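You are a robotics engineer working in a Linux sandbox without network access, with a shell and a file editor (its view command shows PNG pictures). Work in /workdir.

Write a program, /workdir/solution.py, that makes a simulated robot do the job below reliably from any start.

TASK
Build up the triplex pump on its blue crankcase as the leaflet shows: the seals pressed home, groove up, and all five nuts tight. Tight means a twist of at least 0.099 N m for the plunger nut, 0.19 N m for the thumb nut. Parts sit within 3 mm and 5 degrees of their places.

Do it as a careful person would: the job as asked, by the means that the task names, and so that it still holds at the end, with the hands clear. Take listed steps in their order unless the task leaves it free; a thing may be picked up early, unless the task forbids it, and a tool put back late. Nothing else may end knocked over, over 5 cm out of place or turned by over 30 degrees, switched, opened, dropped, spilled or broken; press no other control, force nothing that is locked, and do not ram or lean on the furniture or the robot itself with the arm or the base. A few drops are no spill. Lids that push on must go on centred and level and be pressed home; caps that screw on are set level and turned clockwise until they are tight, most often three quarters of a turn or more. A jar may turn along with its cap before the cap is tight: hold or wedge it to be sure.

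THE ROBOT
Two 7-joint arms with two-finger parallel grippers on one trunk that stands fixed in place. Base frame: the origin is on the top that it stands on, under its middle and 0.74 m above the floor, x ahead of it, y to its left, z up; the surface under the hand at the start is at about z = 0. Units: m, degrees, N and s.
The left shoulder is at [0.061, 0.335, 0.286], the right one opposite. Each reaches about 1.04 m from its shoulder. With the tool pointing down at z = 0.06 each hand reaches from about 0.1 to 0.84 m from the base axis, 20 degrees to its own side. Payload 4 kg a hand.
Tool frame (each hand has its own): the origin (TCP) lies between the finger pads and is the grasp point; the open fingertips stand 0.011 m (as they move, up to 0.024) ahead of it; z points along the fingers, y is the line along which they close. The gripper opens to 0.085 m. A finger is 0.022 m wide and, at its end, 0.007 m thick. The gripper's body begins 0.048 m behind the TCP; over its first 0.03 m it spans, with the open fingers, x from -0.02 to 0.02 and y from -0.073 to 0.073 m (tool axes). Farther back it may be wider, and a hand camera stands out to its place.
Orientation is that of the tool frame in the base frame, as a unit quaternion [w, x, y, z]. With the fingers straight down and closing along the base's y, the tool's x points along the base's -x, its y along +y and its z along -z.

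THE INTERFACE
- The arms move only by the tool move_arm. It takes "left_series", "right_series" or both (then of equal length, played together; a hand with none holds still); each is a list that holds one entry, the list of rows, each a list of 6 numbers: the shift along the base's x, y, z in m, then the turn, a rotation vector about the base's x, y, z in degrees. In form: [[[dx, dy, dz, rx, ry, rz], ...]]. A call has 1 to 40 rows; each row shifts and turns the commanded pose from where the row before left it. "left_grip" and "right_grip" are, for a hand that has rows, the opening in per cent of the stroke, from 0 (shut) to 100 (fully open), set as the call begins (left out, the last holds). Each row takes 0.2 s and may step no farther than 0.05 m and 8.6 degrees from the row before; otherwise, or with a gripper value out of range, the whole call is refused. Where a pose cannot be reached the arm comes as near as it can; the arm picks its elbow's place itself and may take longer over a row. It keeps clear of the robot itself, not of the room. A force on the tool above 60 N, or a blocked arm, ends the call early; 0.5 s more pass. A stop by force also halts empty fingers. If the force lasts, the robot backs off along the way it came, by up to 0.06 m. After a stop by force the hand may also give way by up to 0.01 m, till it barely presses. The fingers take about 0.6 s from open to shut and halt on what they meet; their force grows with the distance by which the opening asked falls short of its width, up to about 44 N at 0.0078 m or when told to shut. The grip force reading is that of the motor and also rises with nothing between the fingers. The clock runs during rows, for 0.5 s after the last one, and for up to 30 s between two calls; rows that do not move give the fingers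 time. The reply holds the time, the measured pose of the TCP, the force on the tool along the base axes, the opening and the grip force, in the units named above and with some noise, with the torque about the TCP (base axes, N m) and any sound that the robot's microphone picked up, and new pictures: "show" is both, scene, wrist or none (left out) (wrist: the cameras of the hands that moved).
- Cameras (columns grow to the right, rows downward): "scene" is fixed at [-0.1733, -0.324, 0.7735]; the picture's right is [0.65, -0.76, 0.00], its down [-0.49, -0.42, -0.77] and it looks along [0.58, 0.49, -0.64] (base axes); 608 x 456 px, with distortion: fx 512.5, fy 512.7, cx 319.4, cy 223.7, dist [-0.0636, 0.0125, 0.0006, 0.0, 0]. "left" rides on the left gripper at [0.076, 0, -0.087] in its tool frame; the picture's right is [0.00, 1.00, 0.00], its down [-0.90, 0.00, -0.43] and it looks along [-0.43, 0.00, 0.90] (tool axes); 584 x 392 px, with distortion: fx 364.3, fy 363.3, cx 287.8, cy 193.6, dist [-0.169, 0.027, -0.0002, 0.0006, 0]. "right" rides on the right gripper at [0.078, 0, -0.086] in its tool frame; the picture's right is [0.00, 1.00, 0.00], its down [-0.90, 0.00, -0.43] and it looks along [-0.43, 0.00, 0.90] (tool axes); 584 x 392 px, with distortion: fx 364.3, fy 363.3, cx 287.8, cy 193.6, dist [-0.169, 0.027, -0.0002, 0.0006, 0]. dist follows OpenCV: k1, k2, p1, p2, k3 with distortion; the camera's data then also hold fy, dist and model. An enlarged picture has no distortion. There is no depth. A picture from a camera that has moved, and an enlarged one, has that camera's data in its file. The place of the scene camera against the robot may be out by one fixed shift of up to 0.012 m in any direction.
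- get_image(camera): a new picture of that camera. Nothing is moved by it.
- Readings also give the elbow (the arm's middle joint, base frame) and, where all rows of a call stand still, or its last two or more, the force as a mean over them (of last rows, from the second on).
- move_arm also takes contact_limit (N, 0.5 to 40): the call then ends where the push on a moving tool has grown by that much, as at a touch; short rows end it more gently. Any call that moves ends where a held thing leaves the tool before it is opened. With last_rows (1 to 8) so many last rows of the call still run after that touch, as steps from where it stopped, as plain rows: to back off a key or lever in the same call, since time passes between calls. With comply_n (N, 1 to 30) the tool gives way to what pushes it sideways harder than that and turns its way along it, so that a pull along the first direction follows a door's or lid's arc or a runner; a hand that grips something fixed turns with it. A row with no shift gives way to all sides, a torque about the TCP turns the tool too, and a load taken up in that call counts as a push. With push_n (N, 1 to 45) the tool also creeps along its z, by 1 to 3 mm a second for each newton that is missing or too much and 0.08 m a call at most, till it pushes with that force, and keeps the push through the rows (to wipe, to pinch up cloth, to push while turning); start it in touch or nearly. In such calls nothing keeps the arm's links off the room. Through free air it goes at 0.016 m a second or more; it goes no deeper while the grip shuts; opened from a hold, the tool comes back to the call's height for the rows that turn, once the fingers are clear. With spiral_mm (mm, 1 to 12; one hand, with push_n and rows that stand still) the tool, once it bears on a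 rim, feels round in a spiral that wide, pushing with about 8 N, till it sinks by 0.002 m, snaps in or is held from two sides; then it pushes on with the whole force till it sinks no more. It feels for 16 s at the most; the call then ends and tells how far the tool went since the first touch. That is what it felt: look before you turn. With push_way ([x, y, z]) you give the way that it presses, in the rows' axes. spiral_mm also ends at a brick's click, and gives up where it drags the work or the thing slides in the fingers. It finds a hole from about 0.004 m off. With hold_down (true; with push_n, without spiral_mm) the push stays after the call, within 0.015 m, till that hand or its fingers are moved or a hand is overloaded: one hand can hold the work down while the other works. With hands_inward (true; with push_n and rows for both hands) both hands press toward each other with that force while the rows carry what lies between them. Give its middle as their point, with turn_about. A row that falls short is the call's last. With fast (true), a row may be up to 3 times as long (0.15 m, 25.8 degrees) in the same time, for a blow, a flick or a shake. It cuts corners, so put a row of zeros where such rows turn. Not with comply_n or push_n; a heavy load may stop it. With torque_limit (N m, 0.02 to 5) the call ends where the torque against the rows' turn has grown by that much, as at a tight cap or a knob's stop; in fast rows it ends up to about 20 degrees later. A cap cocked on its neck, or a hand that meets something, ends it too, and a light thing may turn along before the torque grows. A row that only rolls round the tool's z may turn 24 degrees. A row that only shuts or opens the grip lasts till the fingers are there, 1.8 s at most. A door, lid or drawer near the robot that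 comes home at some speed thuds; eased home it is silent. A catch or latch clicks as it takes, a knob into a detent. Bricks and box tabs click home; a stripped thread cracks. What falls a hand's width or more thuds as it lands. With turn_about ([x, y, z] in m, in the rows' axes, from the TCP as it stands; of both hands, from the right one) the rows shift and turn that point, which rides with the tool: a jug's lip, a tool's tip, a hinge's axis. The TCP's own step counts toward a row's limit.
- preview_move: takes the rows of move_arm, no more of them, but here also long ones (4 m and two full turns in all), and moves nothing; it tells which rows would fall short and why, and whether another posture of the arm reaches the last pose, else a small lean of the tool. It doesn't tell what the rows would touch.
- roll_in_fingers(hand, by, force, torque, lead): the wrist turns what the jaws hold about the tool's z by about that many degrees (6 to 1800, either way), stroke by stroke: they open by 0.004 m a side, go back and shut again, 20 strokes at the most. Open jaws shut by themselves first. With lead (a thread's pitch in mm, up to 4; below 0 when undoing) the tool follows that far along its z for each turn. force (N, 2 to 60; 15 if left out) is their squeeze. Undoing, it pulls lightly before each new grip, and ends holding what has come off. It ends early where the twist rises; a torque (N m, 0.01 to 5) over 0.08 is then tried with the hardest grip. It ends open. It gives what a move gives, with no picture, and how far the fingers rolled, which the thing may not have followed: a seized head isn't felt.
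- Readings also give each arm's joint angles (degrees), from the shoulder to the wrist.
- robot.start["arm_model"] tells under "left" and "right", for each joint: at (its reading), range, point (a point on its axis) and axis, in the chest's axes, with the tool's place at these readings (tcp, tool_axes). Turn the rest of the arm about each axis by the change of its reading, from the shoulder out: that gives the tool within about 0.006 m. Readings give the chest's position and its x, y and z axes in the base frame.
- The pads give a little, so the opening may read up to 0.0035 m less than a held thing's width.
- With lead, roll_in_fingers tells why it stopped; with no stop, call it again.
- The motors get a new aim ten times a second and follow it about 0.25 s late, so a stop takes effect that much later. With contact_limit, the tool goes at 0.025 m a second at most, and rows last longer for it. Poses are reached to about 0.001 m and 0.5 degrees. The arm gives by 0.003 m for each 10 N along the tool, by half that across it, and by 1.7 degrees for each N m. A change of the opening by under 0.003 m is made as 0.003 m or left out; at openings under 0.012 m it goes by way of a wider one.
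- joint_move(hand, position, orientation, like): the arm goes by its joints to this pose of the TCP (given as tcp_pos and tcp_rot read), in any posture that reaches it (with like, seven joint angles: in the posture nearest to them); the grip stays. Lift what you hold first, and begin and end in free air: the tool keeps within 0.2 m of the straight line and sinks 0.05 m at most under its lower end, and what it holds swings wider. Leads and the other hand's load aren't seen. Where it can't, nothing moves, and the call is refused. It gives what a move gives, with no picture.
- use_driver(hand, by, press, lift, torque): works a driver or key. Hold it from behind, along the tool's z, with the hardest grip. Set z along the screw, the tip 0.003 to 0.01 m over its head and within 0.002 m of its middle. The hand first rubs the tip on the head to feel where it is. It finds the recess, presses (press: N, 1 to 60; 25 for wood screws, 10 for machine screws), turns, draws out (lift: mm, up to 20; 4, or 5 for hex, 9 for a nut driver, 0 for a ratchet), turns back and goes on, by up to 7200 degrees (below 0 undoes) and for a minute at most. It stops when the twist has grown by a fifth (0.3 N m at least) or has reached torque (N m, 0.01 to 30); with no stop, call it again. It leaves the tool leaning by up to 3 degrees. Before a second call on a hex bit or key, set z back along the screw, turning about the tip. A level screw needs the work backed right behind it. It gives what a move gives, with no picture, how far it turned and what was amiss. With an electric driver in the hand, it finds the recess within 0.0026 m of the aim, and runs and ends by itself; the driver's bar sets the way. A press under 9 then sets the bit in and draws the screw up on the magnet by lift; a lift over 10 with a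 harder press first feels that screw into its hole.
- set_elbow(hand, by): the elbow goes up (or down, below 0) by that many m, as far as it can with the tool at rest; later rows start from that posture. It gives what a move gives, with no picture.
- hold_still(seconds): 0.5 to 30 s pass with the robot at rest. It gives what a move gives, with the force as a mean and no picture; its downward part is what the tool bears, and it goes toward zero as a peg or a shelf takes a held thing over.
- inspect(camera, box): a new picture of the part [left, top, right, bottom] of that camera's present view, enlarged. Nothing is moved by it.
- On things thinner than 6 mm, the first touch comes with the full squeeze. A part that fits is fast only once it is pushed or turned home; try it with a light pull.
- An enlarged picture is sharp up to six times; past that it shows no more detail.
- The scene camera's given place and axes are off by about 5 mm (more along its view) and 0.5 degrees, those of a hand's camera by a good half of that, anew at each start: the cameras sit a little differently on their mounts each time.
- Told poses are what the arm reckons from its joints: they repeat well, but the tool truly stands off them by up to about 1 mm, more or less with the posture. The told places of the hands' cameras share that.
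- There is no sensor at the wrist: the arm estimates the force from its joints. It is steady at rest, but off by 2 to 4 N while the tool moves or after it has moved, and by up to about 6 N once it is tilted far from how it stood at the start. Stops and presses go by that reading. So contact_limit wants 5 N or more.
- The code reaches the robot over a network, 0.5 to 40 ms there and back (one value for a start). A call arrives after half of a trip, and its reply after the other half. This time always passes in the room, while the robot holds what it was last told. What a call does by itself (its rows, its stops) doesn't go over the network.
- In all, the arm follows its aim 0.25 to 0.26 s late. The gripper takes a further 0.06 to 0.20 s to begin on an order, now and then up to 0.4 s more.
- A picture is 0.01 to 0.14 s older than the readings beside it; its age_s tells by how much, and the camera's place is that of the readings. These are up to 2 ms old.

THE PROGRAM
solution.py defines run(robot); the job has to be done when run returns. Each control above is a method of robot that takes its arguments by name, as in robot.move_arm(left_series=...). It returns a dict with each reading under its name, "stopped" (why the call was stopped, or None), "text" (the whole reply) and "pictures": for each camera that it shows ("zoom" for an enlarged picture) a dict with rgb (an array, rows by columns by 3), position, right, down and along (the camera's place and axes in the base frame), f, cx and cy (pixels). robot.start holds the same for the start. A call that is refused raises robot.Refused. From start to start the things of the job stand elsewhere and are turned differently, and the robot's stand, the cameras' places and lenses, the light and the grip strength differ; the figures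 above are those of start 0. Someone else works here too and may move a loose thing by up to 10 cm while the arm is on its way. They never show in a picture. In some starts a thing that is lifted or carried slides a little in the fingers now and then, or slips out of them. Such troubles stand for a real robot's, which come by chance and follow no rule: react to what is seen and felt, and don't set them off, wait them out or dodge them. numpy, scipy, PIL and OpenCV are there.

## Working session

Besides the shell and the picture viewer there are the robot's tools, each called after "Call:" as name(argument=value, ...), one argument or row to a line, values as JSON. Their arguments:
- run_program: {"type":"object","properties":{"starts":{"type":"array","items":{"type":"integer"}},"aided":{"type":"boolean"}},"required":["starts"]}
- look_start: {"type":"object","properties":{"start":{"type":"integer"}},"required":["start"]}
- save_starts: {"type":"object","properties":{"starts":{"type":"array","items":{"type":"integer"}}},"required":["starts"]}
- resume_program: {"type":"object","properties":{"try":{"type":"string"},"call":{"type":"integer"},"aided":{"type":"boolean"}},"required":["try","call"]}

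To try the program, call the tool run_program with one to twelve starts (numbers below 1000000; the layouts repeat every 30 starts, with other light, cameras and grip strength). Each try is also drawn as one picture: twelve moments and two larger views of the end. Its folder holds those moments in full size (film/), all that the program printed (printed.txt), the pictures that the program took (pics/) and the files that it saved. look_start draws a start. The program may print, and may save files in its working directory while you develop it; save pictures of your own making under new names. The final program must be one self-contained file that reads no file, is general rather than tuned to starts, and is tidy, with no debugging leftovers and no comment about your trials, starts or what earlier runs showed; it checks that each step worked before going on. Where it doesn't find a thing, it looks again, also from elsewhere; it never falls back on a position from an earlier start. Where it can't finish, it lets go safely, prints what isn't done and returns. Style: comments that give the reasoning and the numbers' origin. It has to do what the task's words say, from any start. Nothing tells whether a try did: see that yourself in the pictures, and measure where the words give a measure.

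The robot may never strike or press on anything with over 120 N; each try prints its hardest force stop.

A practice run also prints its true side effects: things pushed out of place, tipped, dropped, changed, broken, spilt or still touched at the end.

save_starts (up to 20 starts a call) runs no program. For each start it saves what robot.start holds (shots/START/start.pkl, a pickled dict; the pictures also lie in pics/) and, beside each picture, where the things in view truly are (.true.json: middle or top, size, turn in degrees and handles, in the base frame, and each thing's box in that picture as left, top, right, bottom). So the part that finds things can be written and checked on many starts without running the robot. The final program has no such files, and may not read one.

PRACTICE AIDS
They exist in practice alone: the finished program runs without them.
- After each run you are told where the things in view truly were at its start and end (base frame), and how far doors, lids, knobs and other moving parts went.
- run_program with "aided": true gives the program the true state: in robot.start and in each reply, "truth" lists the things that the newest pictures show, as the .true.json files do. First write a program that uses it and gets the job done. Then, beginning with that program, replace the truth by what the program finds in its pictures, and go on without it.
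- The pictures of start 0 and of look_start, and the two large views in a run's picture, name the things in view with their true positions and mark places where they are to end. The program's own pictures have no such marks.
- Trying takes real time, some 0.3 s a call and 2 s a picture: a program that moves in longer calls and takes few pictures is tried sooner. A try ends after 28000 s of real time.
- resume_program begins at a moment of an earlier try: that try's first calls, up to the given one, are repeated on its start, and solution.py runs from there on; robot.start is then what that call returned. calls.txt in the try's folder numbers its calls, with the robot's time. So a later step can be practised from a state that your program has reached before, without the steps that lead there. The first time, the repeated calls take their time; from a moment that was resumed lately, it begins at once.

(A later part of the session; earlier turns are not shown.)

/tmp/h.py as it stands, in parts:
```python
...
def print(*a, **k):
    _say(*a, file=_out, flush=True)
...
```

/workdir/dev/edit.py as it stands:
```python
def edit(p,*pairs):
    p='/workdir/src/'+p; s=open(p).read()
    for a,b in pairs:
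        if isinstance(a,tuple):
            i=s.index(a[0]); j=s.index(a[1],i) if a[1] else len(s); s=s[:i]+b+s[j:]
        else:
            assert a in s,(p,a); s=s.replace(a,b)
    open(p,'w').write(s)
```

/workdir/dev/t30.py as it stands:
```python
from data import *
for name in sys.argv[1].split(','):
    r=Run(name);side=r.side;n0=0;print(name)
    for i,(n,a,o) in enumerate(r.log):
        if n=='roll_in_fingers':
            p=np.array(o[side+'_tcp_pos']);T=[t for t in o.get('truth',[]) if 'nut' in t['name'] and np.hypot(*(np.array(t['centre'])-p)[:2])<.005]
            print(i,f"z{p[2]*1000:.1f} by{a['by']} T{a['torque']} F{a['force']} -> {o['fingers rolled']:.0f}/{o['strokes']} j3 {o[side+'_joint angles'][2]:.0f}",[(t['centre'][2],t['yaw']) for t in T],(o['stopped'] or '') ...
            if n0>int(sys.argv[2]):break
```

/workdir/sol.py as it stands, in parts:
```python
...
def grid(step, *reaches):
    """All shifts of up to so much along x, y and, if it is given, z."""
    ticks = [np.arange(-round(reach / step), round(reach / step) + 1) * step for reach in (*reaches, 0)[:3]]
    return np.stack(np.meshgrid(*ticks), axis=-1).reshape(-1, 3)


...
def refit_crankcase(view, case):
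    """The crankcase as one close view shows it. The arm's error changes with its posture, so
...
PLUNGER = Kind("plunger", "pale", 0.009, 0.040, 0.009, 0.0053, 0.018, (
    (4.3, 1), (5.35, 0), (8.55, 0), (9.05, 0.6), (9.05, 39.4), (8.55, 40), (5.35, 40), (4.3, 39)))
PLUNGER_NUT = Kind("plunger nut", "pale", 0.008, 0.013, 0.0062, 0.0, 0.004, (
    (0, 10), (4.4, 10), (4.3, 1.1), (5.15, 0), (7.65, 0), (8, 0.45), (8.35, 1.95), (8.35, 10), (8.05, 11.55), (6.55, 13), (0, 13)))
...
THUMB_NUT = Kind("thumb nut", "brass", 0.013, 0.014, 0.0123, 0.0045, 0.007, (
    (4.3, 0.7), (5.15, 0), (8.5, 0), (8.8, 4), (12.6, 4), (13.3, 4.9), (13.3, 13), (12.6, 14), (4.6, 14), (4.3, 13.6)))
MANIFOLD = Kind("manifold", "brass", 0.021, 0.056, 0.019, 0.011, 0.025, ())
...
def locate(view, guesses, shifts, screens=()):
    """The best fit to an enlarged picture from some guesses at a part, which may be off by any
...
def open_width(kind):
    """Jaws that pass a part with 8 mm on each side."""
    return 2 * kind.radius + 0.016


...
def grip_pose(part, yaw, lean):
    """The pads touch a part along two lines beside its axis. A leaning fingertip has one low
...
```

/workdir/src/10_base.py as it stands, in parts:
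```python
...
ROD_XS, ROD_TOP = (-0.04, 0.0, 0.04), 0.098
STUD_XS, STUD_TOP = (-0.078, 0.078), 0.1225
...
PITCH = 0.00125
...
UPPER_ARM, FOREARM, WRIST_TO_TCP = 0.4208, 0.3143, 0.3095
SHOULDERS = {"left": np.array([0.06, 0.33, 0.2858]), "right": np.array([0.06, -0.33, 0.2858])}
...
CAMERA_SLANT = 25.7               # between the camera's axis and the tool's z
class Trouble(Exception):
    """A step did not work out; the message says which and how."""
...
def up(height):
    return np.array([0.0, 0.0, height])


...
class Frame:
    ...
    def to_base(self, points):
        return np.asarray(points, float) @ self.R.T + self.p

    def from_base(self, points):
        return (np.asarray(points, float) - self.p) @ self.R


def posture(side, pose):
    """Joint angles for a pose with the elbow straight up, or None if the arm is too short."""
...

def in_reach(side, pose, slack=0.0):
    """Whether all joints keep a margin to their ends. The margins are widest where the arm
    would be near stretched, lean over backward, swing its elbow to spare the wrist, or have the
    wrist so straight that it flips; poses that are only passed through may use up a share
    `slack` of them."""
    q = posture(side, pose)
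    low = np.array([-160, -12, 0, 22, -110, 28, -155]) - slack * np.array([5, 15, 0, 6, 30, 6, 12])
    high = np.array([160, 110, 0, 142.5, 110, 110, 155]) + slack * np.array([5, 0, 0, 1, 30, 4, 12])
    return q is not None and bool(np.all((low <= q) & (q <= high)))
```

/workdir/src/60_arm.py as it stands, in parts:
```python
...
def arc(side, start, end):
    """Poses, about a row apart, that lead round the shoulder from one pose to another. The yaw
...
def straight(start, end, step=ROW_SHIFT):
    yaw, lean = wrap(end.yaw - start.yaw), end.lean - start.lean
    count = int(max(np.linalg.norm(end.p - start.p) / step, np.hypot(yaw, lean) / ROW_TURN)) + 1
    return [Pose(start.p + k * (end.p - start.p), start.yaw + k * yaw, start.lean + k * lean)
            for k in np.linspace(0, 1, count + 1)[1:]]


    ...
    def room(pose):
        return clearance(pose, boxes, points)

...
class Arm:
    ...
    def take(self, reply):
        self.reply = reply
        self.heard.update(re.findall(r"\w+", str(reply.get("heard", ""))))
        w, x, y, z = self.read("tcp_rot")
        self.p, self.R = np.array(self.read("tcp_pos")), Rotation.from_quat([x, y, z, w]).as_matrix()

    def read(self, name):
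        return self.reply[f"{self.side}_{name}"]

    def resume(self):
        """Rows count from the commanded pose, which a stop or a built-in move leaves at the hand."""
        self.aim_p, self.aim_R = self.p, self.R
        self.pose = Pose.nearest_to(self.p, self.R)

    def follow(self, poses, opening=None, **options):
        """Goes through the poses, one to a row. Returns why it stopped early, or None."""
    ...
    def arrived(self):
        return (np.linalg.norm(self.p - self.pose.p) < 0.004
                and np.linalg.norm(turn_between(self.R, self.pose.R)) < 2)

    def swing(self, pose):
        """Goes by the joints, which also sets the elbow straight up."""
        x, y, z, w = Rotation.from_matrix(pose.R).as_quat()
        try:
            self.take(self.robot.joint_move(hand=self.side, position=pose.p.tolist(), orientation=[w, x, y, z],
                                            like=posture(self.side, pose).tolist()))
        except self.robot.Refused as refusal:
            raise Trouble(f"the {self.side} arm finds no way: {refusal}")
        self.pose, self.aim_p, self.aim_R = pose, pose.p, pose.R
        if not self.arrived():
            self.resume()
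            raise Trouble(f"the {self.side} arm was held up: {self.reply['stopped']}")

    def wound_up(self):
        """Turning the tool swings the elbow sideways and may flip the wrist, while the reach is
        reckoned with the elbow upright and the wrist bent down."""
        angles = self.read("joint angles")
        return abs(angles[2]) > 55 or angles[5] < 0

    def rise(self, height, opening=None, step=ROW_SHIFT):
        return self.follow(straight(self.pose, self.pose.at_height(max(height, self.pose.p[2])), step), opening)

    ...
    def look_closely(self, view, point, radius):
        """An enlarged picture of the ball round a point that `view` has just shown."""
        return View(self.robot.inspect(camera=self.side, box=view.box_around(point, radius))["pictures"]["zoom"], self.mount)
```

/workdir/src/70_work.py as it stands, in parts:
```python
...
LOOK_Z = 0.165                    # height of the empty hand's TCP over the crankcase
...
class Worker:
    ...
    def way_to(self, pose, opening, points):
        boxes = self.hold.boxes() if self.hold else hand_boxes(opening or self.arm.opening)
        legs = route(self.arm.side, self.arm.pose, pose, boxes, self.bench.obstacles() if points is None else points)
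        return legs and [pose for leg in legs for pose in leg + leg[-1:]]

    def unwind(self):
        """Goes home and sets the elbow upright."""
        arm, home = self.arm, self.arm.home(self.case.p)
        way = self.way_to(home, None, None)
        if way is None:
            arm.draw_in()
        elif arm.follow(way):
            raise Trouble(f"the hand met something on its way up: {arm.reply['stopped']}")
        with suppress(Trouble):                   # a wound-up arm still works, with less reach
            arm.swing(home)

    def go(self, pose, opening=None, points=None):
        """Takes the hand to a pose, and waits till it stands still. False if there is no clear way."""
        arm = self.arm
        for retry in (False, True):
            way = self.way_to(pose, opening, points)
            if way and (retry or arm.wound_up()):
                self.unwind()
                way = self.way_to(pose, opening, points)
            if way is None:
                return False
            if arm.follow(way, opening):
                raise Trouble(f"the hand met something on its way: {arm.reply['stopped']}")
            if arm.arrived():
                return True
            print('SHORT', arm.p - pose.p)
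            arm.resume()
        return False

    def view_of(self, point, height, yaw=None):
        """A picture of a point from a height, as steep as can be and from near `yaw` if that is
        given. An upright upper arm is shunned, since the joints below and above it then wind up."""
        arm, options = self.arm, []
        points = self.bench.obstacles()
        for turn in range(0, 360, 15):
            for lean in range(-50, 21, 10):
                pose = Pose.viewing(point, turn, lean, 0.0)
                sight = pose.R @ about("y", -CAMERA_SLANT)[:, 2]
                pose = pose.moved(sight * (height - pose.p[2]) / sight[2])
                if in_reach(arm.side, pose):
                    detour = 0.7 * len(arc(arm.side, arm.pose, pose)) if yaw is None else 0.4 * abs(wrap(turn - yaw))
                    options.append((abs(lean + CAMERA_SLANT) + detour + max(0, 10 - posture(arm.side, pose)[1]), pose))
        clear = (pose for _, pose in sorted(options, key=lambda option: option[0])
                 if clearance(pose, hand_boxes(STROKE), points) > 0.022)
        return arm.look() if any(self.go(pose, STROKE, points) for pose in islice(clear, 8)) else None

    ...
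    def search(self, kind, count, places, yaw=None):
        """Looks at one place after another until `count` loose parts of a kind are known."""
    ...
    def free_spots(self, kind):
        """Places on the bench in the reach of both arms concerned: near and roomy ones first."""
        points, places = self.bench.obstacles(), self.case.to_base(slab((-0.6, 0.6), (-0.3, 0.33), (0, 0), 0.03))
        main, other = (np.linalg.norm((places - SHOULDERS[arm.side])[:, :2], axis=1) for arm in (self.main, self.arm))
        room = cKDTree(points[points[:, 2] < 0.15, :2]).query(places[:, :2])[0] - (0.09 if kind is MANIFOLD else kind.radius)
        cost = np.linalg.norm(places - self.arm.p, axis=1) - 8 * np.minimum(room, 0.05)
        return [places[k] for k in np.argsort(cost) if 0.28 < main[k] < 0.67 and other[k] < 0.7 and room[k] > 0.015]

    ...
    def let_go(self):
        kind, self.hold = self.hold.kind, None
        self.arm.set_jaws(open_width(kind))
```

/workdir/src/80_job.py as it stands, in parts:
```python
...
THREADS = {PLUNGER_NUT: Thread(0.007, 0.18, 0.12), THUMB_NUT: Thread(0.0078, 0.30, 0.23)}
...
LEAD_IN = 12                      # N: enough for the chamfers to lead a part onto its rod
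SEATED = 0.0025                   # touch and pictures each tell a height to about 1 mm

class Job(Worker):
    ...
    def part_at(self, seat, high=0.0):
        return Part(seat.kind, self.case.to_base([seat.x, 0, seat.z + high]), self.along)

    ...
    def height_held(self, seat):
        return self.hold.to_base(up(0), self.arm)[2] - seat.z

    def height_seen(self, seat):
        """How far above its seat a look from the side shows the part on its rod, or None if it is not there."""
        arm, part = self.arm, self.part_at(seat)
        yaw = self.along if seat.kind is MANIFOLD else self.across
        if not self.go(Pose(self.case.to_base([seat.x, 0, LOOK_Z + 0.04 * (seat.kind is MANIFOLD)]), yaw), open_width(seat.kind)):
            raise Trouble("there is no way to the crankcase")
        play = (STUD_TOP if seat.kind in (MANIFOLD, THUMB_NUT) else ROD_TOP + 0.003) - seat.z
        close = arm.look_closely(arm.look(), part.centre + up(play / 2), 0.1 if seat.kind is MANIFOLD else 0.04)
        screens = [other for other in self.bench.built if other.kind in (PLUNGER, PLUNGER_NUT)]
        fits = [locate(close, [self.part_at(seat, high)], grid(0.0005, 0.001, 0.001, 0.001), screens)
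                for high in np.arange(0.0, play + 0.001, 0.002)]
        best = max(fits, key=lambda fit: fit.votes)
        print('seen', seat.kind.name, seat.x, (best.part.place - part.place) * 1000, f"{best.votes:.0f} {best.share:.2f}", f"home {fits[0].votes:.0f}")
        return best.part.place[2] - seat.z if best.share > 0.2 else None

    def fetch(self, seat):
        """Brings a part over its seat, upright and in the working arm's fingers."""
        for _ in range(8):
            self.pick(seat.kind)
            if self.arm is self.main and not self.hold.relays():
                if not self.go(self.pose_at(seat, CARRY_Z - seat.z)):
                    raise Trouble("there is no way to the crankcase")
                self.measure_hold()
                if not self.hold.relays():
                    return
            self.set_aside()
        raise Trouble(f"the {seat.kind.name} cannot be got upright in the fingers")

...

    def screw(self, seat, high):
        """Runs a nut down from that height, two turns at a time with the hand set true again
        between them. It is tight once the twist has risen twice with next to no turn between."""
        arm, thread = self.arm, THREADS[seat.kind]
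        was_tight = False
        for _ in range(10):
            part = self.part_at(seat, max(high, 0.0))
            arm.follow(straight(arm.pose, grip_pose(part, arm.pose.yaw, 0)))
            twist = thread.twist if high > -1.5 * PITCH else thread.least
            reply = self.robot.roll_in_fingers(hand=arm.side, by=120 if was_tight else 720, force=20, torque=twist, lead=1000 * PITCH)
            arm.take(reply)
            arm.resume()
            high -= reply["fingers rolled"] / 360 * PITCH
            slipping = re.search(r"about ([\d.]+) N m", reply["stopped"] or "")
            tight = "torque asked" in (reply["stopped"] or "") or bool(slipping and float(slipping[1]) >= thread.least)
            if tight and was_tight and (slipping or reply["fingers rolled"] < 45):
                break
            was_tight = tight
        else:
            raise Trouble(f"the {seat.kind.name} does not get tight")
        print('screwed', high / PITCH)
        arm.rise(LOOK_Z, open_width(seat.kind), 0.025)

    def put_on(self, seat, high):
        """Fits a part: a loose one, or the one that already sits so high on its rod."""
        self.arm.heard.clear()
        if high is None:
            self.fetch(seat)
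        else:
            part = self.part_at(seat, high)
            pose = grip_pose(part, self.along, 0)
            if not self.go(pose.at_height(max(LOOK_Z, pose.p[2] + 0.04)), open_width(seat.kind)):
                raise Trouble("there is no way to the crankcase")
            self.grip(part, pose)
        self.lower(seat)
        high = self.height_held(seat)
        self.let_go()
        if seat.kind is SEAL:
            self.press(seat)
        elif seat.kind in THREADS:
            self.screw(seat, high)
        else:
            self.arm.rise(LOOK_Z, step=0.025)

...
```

```bash
cd /workdir && python3 dev/t30.py 014_start1,014_start4,014_start13 13 2>&1 | cut -c1-200; python3 - <<'E'
import pickle,re,collections
c=collections.Counter()
for s in ('014_start1','014_start4','014_start13','012_start0','012_start1'):
    for n,a,o in pickle.load(open(f'runs/{s}/log.pkl','rb')):
        if n=='roll_in_fingers': c[re.sub(r'[\d.]+','N',o['stopped'] or 'None')]+=1
for k,v in c.items():print(v,k)
E
```

```text
014_start1
146 z123.7 by720 T0.18 F20 -> 720/6 j3 -44 [(0.1, 165.0)] 
148 z121.4 by720 T0.18 F20 -> 720/6 j3 -45 [(0.097, 165.0)] 
150 z118.3 by720 T0.18 F20 -> 720/6 j3 -44 [(0.095, 166.0)] 
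152 z118.6 by720 T0.18 F20 -> 184/5 j3 -68 [(0.094, 142.0)] the twist at the wrist rose to the torque asked fo
154 z118.3 by120 T0.18 F20 -> 120/2 j3 -82 [(0.094, 141.0)] 
156 z116.6 by720 T0.18 F20 -> 0/2 j3 -34 [(0.094, 141.0)] the twist at the wrist rose to the torque asked fo
158 z117.6 by120 T0.18 F20 -> 120/3 j3 -59 [(0.094, 139.0)] 
160 z116.8 by720 T0.18 F20 -> 30/2 j3 -68 [(0.094, 139.0)] the twist at the wrist rose to the torque asked fo
162 z117.0 by120 T0.18 F20 -> 51/3 j3 -58 [(0.094, 139.0)] the twist at the wrist rose to the torque asked fo
164 z117.0 by120 T0.18 F20 -> 2/2 j3 -59 [(0.094, 139.0)] the twist at the wrist rose to the torque asked fo
190 z124.9 by720 T0.18 F20 -> 1/1 j3 -20 [(0.094, 139.0)] the grip shut on nothing
192 z125.1 by720 T0.18 F20 -> 171/4 j3 -49 [(0.094, 139.0)] the grip shut on nothing
194 z124.8 by720 T0.18 F20 -> 170/2 j3 -44 [(0.094, 139.0)] the grip shut on nothing
196 z125.1 by720 T0.18 F20 -> 180/3 j3 -45 [(0.094, 139.0)] the grip shut on nothing
014_start4
214 z122.7 by720 T0.18 F20 -> 720/6 j3 19 [(0.1, 32.0)] 
216 z120.7 by720 T0.18 F20 -> 720/6 j3 18 [(0.097, 32.0)] 
218 z118.5 by720 T0.18 F20 -> 720/6 j3 18 [(0.095, 31.0)] 
220 z118.1 by720 T0.18 F20 -> 21/2 j3 26 [(0.094, 1.0)] the twist at the wrist rose to the torque asked fo
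222 z117.8 by120 T0.18 F20 -> 2/2 j3 27 [(0.094, 0.0)] the twist at the wrist rose to the torque asked fo
238 z117.3 by720 T0.18 F20 -> 2/2 j3 21 [(0.094, 0.0)] the twist at the wrist rose to the torque asked fo
240 z117.1 by120 T0.18 F20 -> 23/2 j3 28 [(0.094, -1.0)] the twist at the wrist rose to the torque asked fo
268 z123.5 by720 T0.18 F20 -> 720/6 j3 26 [(0.099, -147.0)] 
270 z121.5 by720 T0.18 F20 -> 720/6 j3 25 [(0.097, -148.0)] 
272 z118.1 by720 T0.18 F20 -> 720/7 j3 24 [(0.094, -149.0)] 
274 z118.9 by720 T0.18 F20 -> 2/2 j3 26 [(0.094, -155.0)] the twist at the wrist rose to the torque asked fo
276 z118.4 by120 T0.18 F20 -> 2/2 j3 27 [(0.094, -155.0)] the twist at the wrist rose to the torque asked fo
308 z123.5 by720 T0.18 F20 -> 720/6 j3 32 [(0.099, 150.0)] 
310 z121.6 by720 T0.18 F20 -> 720/6 j3 31 [(0.097, 150.0)] 
014_start13
255 z122.9 by720 T0.18 F20 -> 720/6 j3 -33 [(0.099, -90.0)] 
257 z120.0 by720 T0.18 F20 -> 720/6 j3 -33 [(0.097, -89.0)] 
259 z117.3 by720 T0.18 F20 -> 720/6 j3 -34 [(0.094, -90.0)] 
261 z118.5 by720 T0.18 F20 -> 543/9 j3 -69 [(0.094, -106.0)] the twist at the wrist rose to the torque asked fo
263 z116.2 by120 T0.18 F20 -> 120/3 j3 -77 [(0.094, -107.0)] 
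265 z118.7 by720 T0.18 F20 -> 421/5 j3 -46 [(0.094, -110.0)] the twist at the wrist rose to the torque asked fo
267 z116.3 by120 T0.12 F20 -> 1/2 j3 -46 [(0.094, -110.0)] the twist at the wrist rose to the torque asked fo
295 z123.0 by720 T0.18 F20 -> 720/6 j3 -41 [(0.099, -3.0)] 
297 z119.3 by720 T0.18 F20 -> 720/6 j3 -42 [(0.097, -4.0)] 
299 z117.1 by720 T0.18 F20 -> 720/6 j3 -40 [(0.094, -5.0)] 
301 z118.5 by720 T0.18 F20 -> 398/8 j3 -58 [(0.094, -18.0)] 
303 z117.3 by720 T0.18 F20 -> 206/6 j3 2 [(0.094, -20.0)] the twist at the wrist rose to the torque asked fo
305 z116.3 by120 T0.18 F20 -> 120/2 j3 -24 [(0.094, -21.0)] 
307 z116.3 by720 T0.18 F20 -> 30/2 j3 -33 [(0.094, -21.0)] the twist at the wrist rose to the torque asked fo
60 None
41 the twist at the wrist rose to the torque asked for
31 the grip shut on nothing
19 it turns too hard, or the strokes slip, at about N N m
7 the jaws are shut, and hold nothing
```

```bash
cd /workdir && grep -h -B3 -A6 "REFUSED" runs/014_start*/debug.txt | cut -c1-230 | head -50; grep -n "TROUBLE" runs/014_start16/debug.txt | head -20
```

```text
   #107 move_ r1 t218.3 p[0.23   0.0098 0.3596] F[-0.2  0.1 -0.6] Tz0.05 w0.0337 q[61  9 -3 87  0 84  0] 
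   #108 move_ r1 t219.0 p[0.23   0.0098 0.3596] F[-0.2 -0.1 -0.5] Tz0.05 w0.0337 q[61  9 -3 87  0 84  0] 
   #109 joint r t222.6 p[0.1613 0.0771 0.9856] F[-3.4  0.   3.3] Tz-0.61 w0.0337 q[ 72 -15  -2  62  -3  28   2] 
   REFUSED joint_move it found no way there; nothing moved
TROUBLE the left arm finds no way: it found no way there; nothing moved
   #110 move_ l1 t223.4 p[0.4743 0.259  0.9858] F[3.6 1.4 0.3] Tz0.1 w0.0343 q[ 11 -15   1  62   0  28   0] 
   #111 move_ l1 t224.1 p[0.4743 0.259  0.9858] F[3.7 1.4 0.3] Tz0.08 w0.0343 q[ 11 -15   1  62   0  28   0] 
   #112 move_ l24 t229.5 p[0.36   0.3102 0.1649] F[-0.1 -0.8 -1.6] Tz0.21 w0.0343 q[  3  11   0 124  -1  45  -3] 
seen plunger 0.04 [-1.7975 -0.9981 10.7157] -73 -0.51 home -84
   #115 move_ l14 t234.2 p[0.4466 0.2104 0.3099] F[ 0.9  0.9 -0.7] Tz0.31 w0.0853 q[  53   15   18   97   27   74 -104] 
--
   #179 move_ l1 t381.7 p[ 0.2442 -0.0026  0.3599] F[ 0.4  0.3 -1.2] Tz0.06 w0.0848 q[59  9 -2 87  0 84  0]  hardest press of base, trunk or arm so far: 63 N stops so far: 6
   #180 move_ l1 t382.5 p[ 0.2441 -0.0026  0.3599] F[ 0.2  0.2 -1.2] Tz0.07 w0.0848 q[59  9 -2 87  0 84  0]  hardest press of base, trunk or arm so far: 63 N stops so far: 6
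   #181 joint l t386.0 p[ 0.1777 -0.0731  0.9862] F[-0.9 -3.8 -2.6] Tz0.18 w0.0848 q[ 72 -15   0  62  -4  28   3]  hardest press of base, trunk or arm so far: 63 N stops so far: 6
   REFUSED joint_move it found no way there; nothing moved
TROUBLE the right arm finds no way: it found no way there; nothing moved
   #182 move_ r1 t386.8 p[ 0.4291 -0.1306  0.9857] F[ 2.4 -1.  -2. ] Tz0.28 w0.0335 q[ 27 -15   0  62  -2  28   2]  hardest press of base, trunk or arm so far: 63 N stops so far: 6
   #183 move_ r1 t387.5 p[ 0.4291 -0.1306  0.9856] F[ 2.4 -0.8 -2.3] Tz0.25 w0.0335 q[ 27 -15   0  62  -2  28   2]  hardest press of base, trunk or arm so far: 63 N stops so far: 6
   #184 move_ r24 t392.9 p[ 0.3195 -0.1624  0.165 ] F[ 1.7 -1.7 -0.1] Tz0.04 w0.0335 q[ 37  12   5 123  -2  45  14]  hardest press of base, trunk or arm so far: 63 N stops so far: 6
seen plunger 0.04 [1.2309 1.1695 8.6652] -73 -0.52 home -77
   #187 move_ r12 t397.4 p[ 0.4281 -0.1866  0.3101] F[ 1.3  1.1 -0.7] Tz0.15 w0.0853 q[-17  12 -18 102 -28  69 100]  hardest press of base, trunk or arm so far: 63 N stops so far: 6
37:TROUBLE the plunger is not seen on its seat
51:TROUBLE the plunger is not seen on its seat
112:TROUBLE the hand met something on its way up: stopped in row 19 (left hand): the arm was blocked (upper arm on something outside); the commanded pose is now the measured one
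116:TROUBLE the hand met something on its way up: stopped in row 5 (left hand): the arm was blocked (upper arm on something outside); the commanded pose is now the measured one
120:TROUBLE the hand met something on its way up: stopped in row 6 (left hand): the arm was blocked (upper arm on something outside); the commanded pose is now the measured one
124:TROUBLE the hand met something on its way up: stopped in row 6 (left hand): the arm was blocked (upper arm on something outside); the commanded pose is now the measured one
143:TROUBLE the hand met something on its way: stopped in row 3 (left hand): the arm was blocked; the commanded pose is now the measured one
162:TROUBLE the hand met something on its way: stopped in row 3 (left hand): the arm was blocked; the commanded pose is now the measured one
174:TROUBLE the right arm finds no way: it found no way there; nothing moved
187:TROUBLE the hand met something on its way: stopped in row 3 (left hand): the arm was blocked (upper arm on something outside); the commanded pose is now the measured one
206:TROUBLE the hand met something on its way: stopped in row 3 (left hand): the arm was blocked; the commanded pose is now the measured one
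225:TROUBLE the hand met something on its way: stopped in row 3 (left hand): the arm was blocked (upper arm on something outside); the commanded pose is now the measured one
244:TROUBLE the hand met something on its way: stopped in row 3 (left hand): the arm was blocked; the commanded pose is now the measured one
263:TROUBLE the hand met something on its way: stopped in row 3 (left hand): the arm was blocked (upper arm on something outside); the commanded pose is now the measured one
```

```bash
cd /workdir && sed -n 78,113p runs/014_start16/debug.txt | cut -c1-200
```

```text
identify plunger 0/1:140/150~0 90/62:-45/134~3
pick plunger [0.2658 0.0224 0.    ] 0 1 pose 240.0 0.0
   #90 move_ r16 t190.0 p[0.2658 0.0216 0.0422] F[0.5 0.7 1.6] Tz0.01 w0.034 q[ 57  37  -4 114   4  30  -4] 
   #91 move_ r1 t191.2 p[0.2658 0.0217 0.0423] F[0.1 0.5 1.1] Tz-0.01 w0.018 q[ 57  37  -4 114   4  30  -4] 
   #92 move_ r3 t192.3 p[0.2651 0.0214 0.083 ] F[ 1.   0.9 -1.2] Tz-0.05 w0.018 q[ 56  32  -4 112   4  36  -3] 
   #93 move_ r20 t196.8 p[ 0.3475 -0.1901  0.1762] F[0.4 1.8 0.9] Tz0.05 w0.018 q[ 48  12  26 121  -6  48 -63] 
hold plunger [ 0.5625 -0.     22.3016] -0.2 slid [ 0.1949 -0.7264 -1.2135] 0.6 share 0.54
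   #96 move_ r40 t205.5 p[ 0.347  -0.1903  0.0901] F[ 1.5 -0.2  1.1] Tz0.11 w0.018 q[ 41  24  20 128 -16  31 -54] stopped in row 40 (right hand): the force on the tool changed by as much as was asked;
lowered plunger 0.0 high 1.0
   #97 move_ r1 t206.7 p[ 0.347  -0.1903  0.0901] F[ 1.6 -0.2  0.2] Tz0.11 w0.0335 q[ 41  24  20 128 -16  31 -54] 
   #98 move_ r3 t207.9 p[ 0.3473 -0.191   0.1649] F[2.1 0.9 0.6] Tz-0.15 w0.0335 q[ 46  13  25 122  -8  46 -61] 
   #99 move_ r17 t211.8 p[ 0.348  -0.191   0.1651] F[-0.2  0.  -0.6] Tz-0.02 w0.0335 q[ 30  13   6 122  -2  45  22] 
seen plunger 0.0 [ 0.5009 -0.4128  2.2902] 101 0.72 home 101
   #102 move_ r10 t215.4 p[ 0.4021 -0.1649  0.3597] F[1.6 0.2 0.3] Tz0.06 w0.0335 q[32  9  8 87 -2 84  2] 
   #103 joint r t216.6 p[ 0.4017 -0.1644  0.3597] F[ 1.   0.8 -0.6] Tz-0.12 w0.0335 q[28  9  3 87 -1 84  1] 
   #104 move_ r1 t217.3 p[ 0.4018 -0.1645  0.3596] F[ 1.1  0.9 -0.6] Tz-0.13 w0.0335 q[28  9  3 87 -1 84  1] 
   #105 move_ r1 t218.1 p[ 0.4017 -0.1645  0.3597] F[ 0.9  0.8 -0.6] Tz-0.11 w0.0335 q[28  9  3 87 -1 84  1] 
   #106 joint r t221.6 p[ 0.4292 -0.1298  0.9861] F[ 3.6 -1.1 -2.8] Tz0.49 w0.0335 q[ 27 -15   0  62  -2  28   1] 
   #107 joint l t225.2 p[ 0.2438 -0.0022  0.3598] F[ 0.  -0.4  0.1] Tz0.11 w0.0853 q[59  9 -3 87  1 84  0] 
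   #108 move_ l12 t228.2 p[ 0.3598 -0.1465  0.2201] F[-1.1 -0.6 -2.4] Tz0.19 w0.0853 q[ 24  33 -30  92 -14  43  65] 
   #110 move_ l11 t230.9 p[ 0.3402 -0.177   0.22  ] F[ 0.2 -0.7 -1.4] Tz-0.01 w0.0853 q[68 28 10 91 -7 42  4] 
   #112 move_ l18 t235.7 p[ 0.0246 -0.1286  0.1119] F[ 0.3  0.9 -0.6] Tz0.04 w0.0335 q[ 94  33  -1 100   1  47  -5] 
identify plunger 0/1:132/149~2 90/177:-12/119~0
pick plunger [ 0.024  -0.1144  0.    ] 0 1 pose 90.0 0.0
   #115 move_ l17 t240.6 p[ 0.0237 -0.1142  0.0411] F[ 0.6 -0.8  0.1] Tz0.04 w0.0335 q[ 94  40  -1 106   2  34  -6] 
   #116 move_ l1 t241.7 p[ 0.0237 -0.1143  0.0412] F[ 0.6 -1.   0.1] Tz0.04 w0.018 q[ 94  40  -1 106   2  34  -6] 
   #117 move_ l3 t242.9 p[ 0.0241 -0.1143  0.0809] F[ 0.5  0.7 -1.2] Tz0.02 w0.018 q[ 94  35  -2 104   2  40  -6] 
   #118 move_ l14 t251.2 p[-0.2458 -0.0609  0.0804] F[0.2 0.  0. ] Tz0.08 w0.018 q[ 90  74 -86  93  74  85 -92] 
   #119 move_ l3 t252.3 p[-0.2453 -0.0602  0.0549] F[ 1.4 -0.7  0.6] Tz0.1 w0.018 q[ 91  76 -84  94  76  84 -93] 
   #120 move_ l21 t256.1 p[-0.2455 -0.0606  0.0411] F[ 0.4 -0.3  1.2] Tz0.0 w0.018 q[ 91  77 -83  94  77  82 -93] stopped in row 16 (left hand): the force on the tool changed by as much as was asked; 
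set down [-0.2454 -0.061  -0.0001] 0 90 lean 0.00011446484643329313 [-0.1124  0.3184 -0.0363]
   #121 move_ l1 t257.0 p[-0.2455 -0.0607  0.041 ] F[ 0.4 -0.6  0.8] Tz0.01 w0.034 q[ 91  77 -83  94  77  82 -93] 
   #122 move_ l3 t258.1 p[-0.2452 -0.0606  0.0912] F[ 0.5  1.  -0.3] Tz0.04 w0.034 q[ 90  72 -86  92  73  86 -91] 
   #123 move_ l20 t262.4 p[ 0.239  -0.0063  0.3582] F[ 0.5  1.6 -1. ] Tz-0.13 w0.034 q[  12   43 -103   85   43  102  -47] stopped in row 19 (left hand): the arm was blocked (upper arm on something ou
TROUBLE the hand met something on its way up: stopped in row 19 (left hand): the arm was blocked (upper arm on something outside); the commanded pose is now the measured one
   #124 move_ l1 t263.1 p[ 0.2393 -0.0061  0.3579] F[ 0.4  1.6 -0.9] Tz-0.14 w0.034 q[  12   43 -103   85   43  102  -47]  the left upper arm leant on something, up to 10 N stops so far: 1
```

```bash
cd /workdir && cat dev/t23.py; cat dev/replay.py | head -60; ls runs | grep 011 | tr '\n' ' '; ls shots | tr '\n' ' '
```

```text
from replay import *
import io,contextlib
def surveyed(name):
    """A job with the bench as the logged run's pictures show it."""
    r=Run(name);f=Fake(r,0);job=Job(f);job.set_case(r.case)
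    job.along,job.across=(job.easier_yaw(job.case.yaw+t) for t in (0,90))
    for k,(i,c,p,fn) in enumerate(r.pics):
        if c=='zoom':break
        v=r.view(k)
        if k>5 and v.tcp[2]<.25: break
        if k!=5: job.bench.observe(v)
    job.arm.pose=Pose(job.case.p+up(LOOK_Z),job.along);job.arm.p=job.arm.pose.p
    return job,r
if __name__=='__main__':
  for name in sys.argv[1:]:
    job,r=surveyed(name);arm=job.arm;P=job.bench.obstacles();out=[];t0=time.time();spots=[]
    for kind,lean in ((SEAL,0),(SEAL,20),(MANIFOLD,16),(SEAL,LEAN_BACK+90),(SEAL,LEAN_BACK),(SEAL,125),(SEAL,-145),(PLUNGER_NUT,125),(PLUNGER_NUT,-145),(SEAL,90),(SEAL,-90),(SEAL,180),(PLUNGER,74)):
        job.hold=Hold(kind,[0,0,.02],lean);t=time.time()
        for n,(part,pose) in enumerate(islice(job.ways_to_set_down(),20)):
            if job.way_to(pose.moved(up(.04)),None,None): out.append(f"{n}/{time.time()-t:.0f}s");spots.append(part.place);break
        else: out.append(f'NONE({kind.name},{lean},{time.time()-t:.0f}s)')
    print(name,*out)
  plan_view(job,[spots,job.free_spots(SEAL)][::-1])
"""Feeds a logged run's replies to the current code; stops (raises End) at a given call."""
from data import *
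import sol
class End(Exception): pass
class Fake:
    class Refused(Exception): pass
    def __init__(s,r,upto):
        s.r=r;s.k=0;s.upto=upto;s.files={(i,c):f for i,c,p,f in r.pics}
        s.start=dict(r.log[0][2]);s.start['pictures']={c:dict(p,rgb=np.array(Image.open(f'{r.d}/pics/000_{c}.png').convert('RGB'))) for c,p in s.start['pictures'].items()} if glob.glob(r.d+'/pics/000_*') else pickle.load(open(f"shots/{r.d.split('start')[1]}/start.pkl",'rb'))['pictures']
    def __getattr__(s,name):
        def call(**k):
            s.k+=1
            if s.k>s.upto or s.k>=len(s.r.log): raise End()
            n,a,o=s.r.log[s.k]
            if n!=name: print('DIVERGES at',s.k,n,name); raise End()
            o=dict(o);o['pictures']={c:dict(p,rgb=np.array(Image.open(s.files[s.k,c]).convert('RGB'))) for c,p in o['pictures'].items()}
            return o
        return call
def begun(name):
    r=Run(name);f=Fake(r,10**9);job=Job(f);job.begin();return job,r,f
def plan_view(job,extra=(),out='view/a.png'):
    im=np.full((660,960,3),255,np.uint8);px=lambda p:(int((.9-p[1])*600),int((.9-p[0])*600))
    for p in job.bench.obstacles():
        if p[2]<.29: cv2.circle(im,px(p),1,(0,int(min(p[2],.25)*900),int(255-min(p[2],.25)*900)),-1)
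    for e,c in zip(extra,((255,0,0),(255,170,170),(0,0,0))):
        for p in e: cv2.circle(im,px(p),3,c,-1)
    Image.fromarray(im).save(out)
011_start0 011_start10 011_start12 011_start16 011_start2 011_start3 011_start4 011_start5 011_start6 011_start7 011_start8 011_start9 0 1 10 11 12 13 14 15 16 17 18 19 2 20 21 22 23 24 25 26 27 28 29 3 4 5 6 7 8 9 
```

```bash
cd /workdir && python3 - <<'E'
import sys;sys.path.insert(0,'dev')
from edit import edit
edit('10_base.py',
 (('def in_reach(',None),'''def in_reach(side, pose, slack=0.0):
    """Whether all joints keep a margin to their ends. The margins are widest where the arm
    would be near stretched, lean over backward, swing its elbow to spare the trunk or the wrist,
    or have the wrist so straight that it flips; poses that are only passed through may use up
    `slack` times a part of them."""
    q = posture(side, pose)
    if q is None:
        return False
    straightest = 10 + 20 * abs(np.sin(np.radians(q[4])))
    low = np.array([-160, -12, 0, 22, -110, straightest, -155]) - slack * np.array([5, 15, 0, 6, 30, 6, 12])
    high = np.array([97, 110, 0, 142.5, 110, 110, 155]) + slack * np.array([5, 0, 0, 1, 30, 4, 12])
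    return bool(np.all((low <= q) & (q <= high)))
'''))
edit('60_arm.py',
 (('    def swing(self','    def wound_up'),'''    def swing(self, pose):
        """Goes by the joints, which also sets the elbow straight up; by rows if that is refused."""
        x, y, z, w = Rotation.from_matrix(pose.R).as_quat()
        try:
            self.take(self.robot.joint_move(hand=self.side, position=pose.p.tolist(), orientation=[w, x, y, z],
                                            like=posture(self.side, pose).tolist()))
            self.pose, self.aim_p, self.aim_R = pose, pose.p, pose.R
        except self.robot.Refused:
            self.follow(arc(self.side, self.pose, pose) + [pose])
        if not self.arrived():
            self.resume()
            raise Trouble(f"the {self.side} arm was held up: {self.reply['stopped']}")

    def lift_elbow(self):
        """An elbow that has swung out sideways would sweep the wall or the leaflet."""
        upright = posture(self.side, self.pose)
        if upright is not None and self.read("elbow")[2] < SHOULDERS[self.side][2] + UPPER_ARM * np.cos(np.radians(upright[1])) - 0.04:
            self.take(self.robot.set_elbow(hand=self.side, by=0.3))
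            self.resume()

'''))
edit('70_work.py',
 ('''        arm, home = self.arm, self.arm.home(self.case.p)
        way =''','''        arm, home = self.arm, self.arm.home(self.case.p)
        arm.lift_elbow()
        way ='''),
 ('''        with suppress(Trouble):                   # a wound-up arm still works, with less reach
            arm.swing(home)
''','''        arm.swing(home)
'''),
 ('''        for retry in (False, True):
            way = self.way_to(pose, opening, points)
''','''        for retry in (False, True):
            arm.lift_elbow()
            way = self.way_to(pose, opening, points)
'''),
 ('''    def view_of(self, point, height, yaw=None):
        """A picture of a point from a height, as steep as can be and from near `yaw` if that is
        given.''','''    def view_of(self, point, height, yaw=None, slant=0):
        """A picture of a point from a height, as near as can be to a slant and, if one is given,
        to a yaw.'''),
 ("abs(lean + CAMERA_SLANT) + detour","abs(lean + CAMERA_SLANT - slant) + detour"),
 ('''        return [places[k] for k in np.argsort(cost) if 0.28 < main[k] < 0.67 and other[k] < 0.7 and room[k] > 0.015]''',
  '''        usable = (0.28 < main) & (main < 0.67) & (other < 0.7) & (room > 0.015) & (places[:, 0] > 0.12)
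        return places[usable][np.argsort(cost[usable])]'''),
 ('"""Places on the bench in the reach of both arms concerned: near and roomy ones first."""',
  '"""Places before the trunk in the reach of both arms concerned: near and roomy ones first."""'))
edit('80_job.py',
 (('    def height_seen(','    def fetch('),'''    def height_seen(self, seat):
        """How far above its seat a slanting look shows the part on its rod, or None if it is not
        there. The picture gives a line of sight to the part; it is where that meets the rod."""
        part, play = self.part_at(seat), (STUD_TOP if seat.kind in (MANIFOLD, THUMB_NUT) else ROD_TOP + 0.003) - seat.z
        middle = part.centre + up(play / 2)
        view = self.view_of(middle, middle[2] + 0.09, self.across, 45)
        if view is None:
            raise Trouble("there is no way to the crankcase")
        close = self.arm.look_closely(view, middle, 0.1 if seat.kind is MANIFOLD else 0.045)
        fit = locate(close, [self.part_at(seat, high) for high in np.arange(0.0, play + 0.001, 0.002)],
                     grid(0.0005, 0.001, 0.001, 0.001), [other for other in self.bench.built if other.kind in (PLUNGER, PLUNGER_NUT)])
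        sight = fit.part.centre - view.eye
        home = refit_crankcase(view, self.case).to_base(self.case.from_base(part.centre)) - view.eye
        off = sight * (home[:2] @ sight[:2]) / (sight[:2] @ sight[:2]) - home
        print('seen', seat.kind.name, seat.x, off * 1000, f"{fit.votes:.0f} {fit.share:.2f}")
        return off[2] if fit.share > 0.2 and np.hypot(*off[:2]) < 0.0025 else None

'''),
 (('    def screw(','    def put_on('),'''    def screw(self, seat, high):
        """Runs a nut down from that height, two turns at a time with the hand set true again
        between them. It is tight once the twist has risen, and then again with next to no turn;
        or three times, where the pads creep round it."""
        arm, thread, rises = self.arm, THREADS[seat.kind], 0
        for _ in range(14):
            arm.follow(straight(arm.pose, grip_pose(self.part_at(seat, max(high, 0.0)), arm.pose.yaw, 0)))
            arm.take(self.robot.roll_in_fingers(hand=arm.side, by=720 if high > 0 and not rises else 240, force=30, lead=1000 * PITCH,
                                                torque=thread.twist if high > -1.5 * PITCH else thread.least))
            arm.resume()
            why, rolled = arm.reply["stopped"] or "", arm.reply["fingers rolled"]
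            if "nothing" in why:
                break
            high -= rolled / 360 * PITCH
            slipping = re.search(r"about ([\\d.]+) N m", why)
            if "torque asked" in why or (slipping and float(slipping[1]) >= thread.least):
                rises += 1
                if rises >= (2 if rolled < 45 else 3):
                    print('screwed', high / PITCH)
                    arm.rise(LOOK_Z, open_width(seat.kind), 0.025)
                    return
        raise Trouble(f"the {seat.kind.name} does not get tight")

'''),
 ('''        high = self.height_held(seat)
        self.let_go()
''','''        self.let_go()
'''),
 ("            self.screw(seat, high)\n","            self.screw(seat, THREADS[seat.kind].travel if high is None else min(high, THREADS[seat.kind].travel))\n"),
 ("SEATED = 0.0025  ","SEATED = 0.003   "))
E
./build.sh dev/harness.py; python3 dev/t20.py '012_start*' '014_start*' 2>&1 | cut -c1-120 | awk '/^[a-z]/{n=0} n++<7'; python3 dev/t27.py '012_start*,013_start*,014_start*' 'plunger nut' 'thumb nut' | cut -c1-170
```

```text
plunger
   0#39 slid[ 0.1 -0.6 -1.4] err[-0.7 -1.4 -0.9] lean 0.6 tilt 0 sh 0.58
   0#53 slid[ 1.2  0.3 -1.4] err[-0.4 -0.4 -1.4] lean 0.5 tilt 0 sh 0.60
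   0#66 slid[ 0.  -0.4 -1. ] err[-0.8 -0.9 -1.1] lean 1.1 tilt 1 sh 0.58
   0#80 slid[ 2.  -0.2 -1. ] err[-0.2 -0.9 -0.4] lean 0.0 tilt 1 sh 0.61
   0#93 slid[-1.  -0.6 -1.4] err[-0.5 -0.7 -0.4] lean 0.5 tilt 0 sh 0.52
   1#40 slid[ 0.2  0.4 -1.5] err[-0.5  0.1 -0.7] lean 0.8 tilt 0 sh 0.47
plunger nut
   0#107 slid[-2.  -0.6 -1.2] err[-1.2 -1.5 -0.7] lean 1.0 tilt 0 sh 0.56
   0#127 slid[-1.5 -0.7 -1.2] err[-0.6 -0.7 -0.7] lean 1.2 tilt 1 sh 0.63
   0#149 slid[-1.1 -0.3 -1.3] err[-0.7 -0.8 -1. ] lean 1.3 tilt 0 sh 0.57
   1#108 slid[-0.2 -0.1 -0.9] err[-1.   0.3 -0.1] lean 0.6 tilt 0 sh 0.59
   1#130 slid[-0.4  0.1 -0.6] err[-1.1  0.2 -0.6] lean 1.0 tilt 0 sh 0.58
   1#153 slid[-0.5  0.1 -1.1] err[-0.9  0.5 -0.6] lean 1.2 tilt 0 sh 0.56
brass ring
   0#171 slid[-1.  -0.6 -0.3] err[-0.6 -0.8 -0.7] lean 0.2 tilt 0 sh 0.72
   0#185 slid[-0.7 -0.7 -1.3] err[-1.2 -0.9 -0.9] lean 0.1 tilt 0 sh 0.74
   0#199 slid[ 1.1 -0.5 -0.9] err[-0.1 -1.3 -0.5] lean -0.2 tilt 0 sh 0.66
   0#212 slid[-0.9 -0.8 -0.4] err[-1.5 -1.1 -0.2] lean 0.1 tilt 1 sh 0.72
   1#175 slid[-4.8  0.3 -0.3] err[-0.9  0.8 -0.1] lean -0.2 tilt 0 sh 0.67
   1#189 slid[ 3.2  0.1 -1.8] err[-1.6 -0.1  0.1] lean -0.3 tilt 0 sh 0.72
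seal
   0#226 slid[-1.3 -0.7 -0.5] err[-1.7 -1.4 -0.6] lean 0.2 tilt 0 sh 0.59
   0#243 slid[ 3.6 -0.5 -0.8] err[-0.9 -1.4 -0.2] lean 0.8 tilt 1 sh 0.68
   0#261 slid[-3.9 -0.3 -0.4] err[-1.1 -0.5 -0.6] lean -0.1 tilt 1 sh 0.59
   1#243 slid[-1.2 -0.1 -1.5] err[-1.3  0.4 -0.4] lean 0.1 tilt 0 sh 0.63
   1#260 slid[ 1.   0.1 -1. ] err[-1.3  0.4 -0.7] lean 0.1 tilt 0 sh 0.69
   1#276 slid[-1.4 -0.1 -1.3] err[-1.1 -0.4 -0.1] lean 0.4 tilt 0 sh 0.72
thumb nut
   0#292 slid[-2.  -0.5 -1.4] err[-1.3 -1.3 -0.8] lean 0.6 tilt 0 sh 0.49
   0#334 slid[ 2.3  0.4 -1.6] err[ 0.3 -0.1 -1.1] lean 0.3 tilt 179 sh 0.56
   0#347 slid[-0.7 -0.4 -0.5] err[-1.6 -1.1  0.1] lean 0.2 tilt 180 sh 0.65
   1#306 slid[ 0.1  0.5 -0.8] err[-1.2  0.7 -0.8] lean 0.7 tilt 0 sh 0.52
   1#328 slid[ 0.   0.3 -0.5] err[-1.  -0.2  0.1] lean -0.3 tilt 0 sh 0.52
('plunger nut', 0) 28 of 28 least share 0.44 least lead 21
    True 012_1#124 s25 y-12.0 0/0:52/119~0 90/45:-22/93~18 180/-0:4/156~21 90/-134:-21/124~7 [-1.2 -0.5]
    True 013_4#104 s49 y173.0 0/0:49/108~1 90/126:-18/143~17 180/-0:28/138~10 90/-49:-16/114~22 [0.5 1. ]
('plunger nut', 90) 3 of 3 least share 0.32 least lead 13
    True 013_8#123 s9 y-111.0 0/0:-66/108~94 90/54:17/92~0 180/0:-56/163~95 90/-18:32/100~0 [0.1 0.8]
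('plunger nut', 180) 6 of 6 least share 0.58 least lead 61
('thumb nut', 0) 13 of 13 least share 0.68 least lead 71
('thumb nut', 90) 8 of 8 least share 0.54 least lead 11
    True 013_0#160 s16 y-120.0 0/-0:-280/169~195 90/150:48/113~0 180/-0:-255/230~173 90/-30:59/109~0 [ 0.9 -1. ]
('thumb nut', 180) 8 of 8 least share 0.5 least lead 115
    True 012_0#328 s30 y23.0 0/-1:-94/162~198 90/99:-59/145~69 180/1:112/225~81 90/-72:-36/154~13 [ 0.5 -0.1]
    True 012_0#341 s25 y24.0 0/-1:-87/164~202 90/1:-20/133~22 180/1:110/222~85 90/-79:-9/137~0 [ 0.4 -0. ]
```

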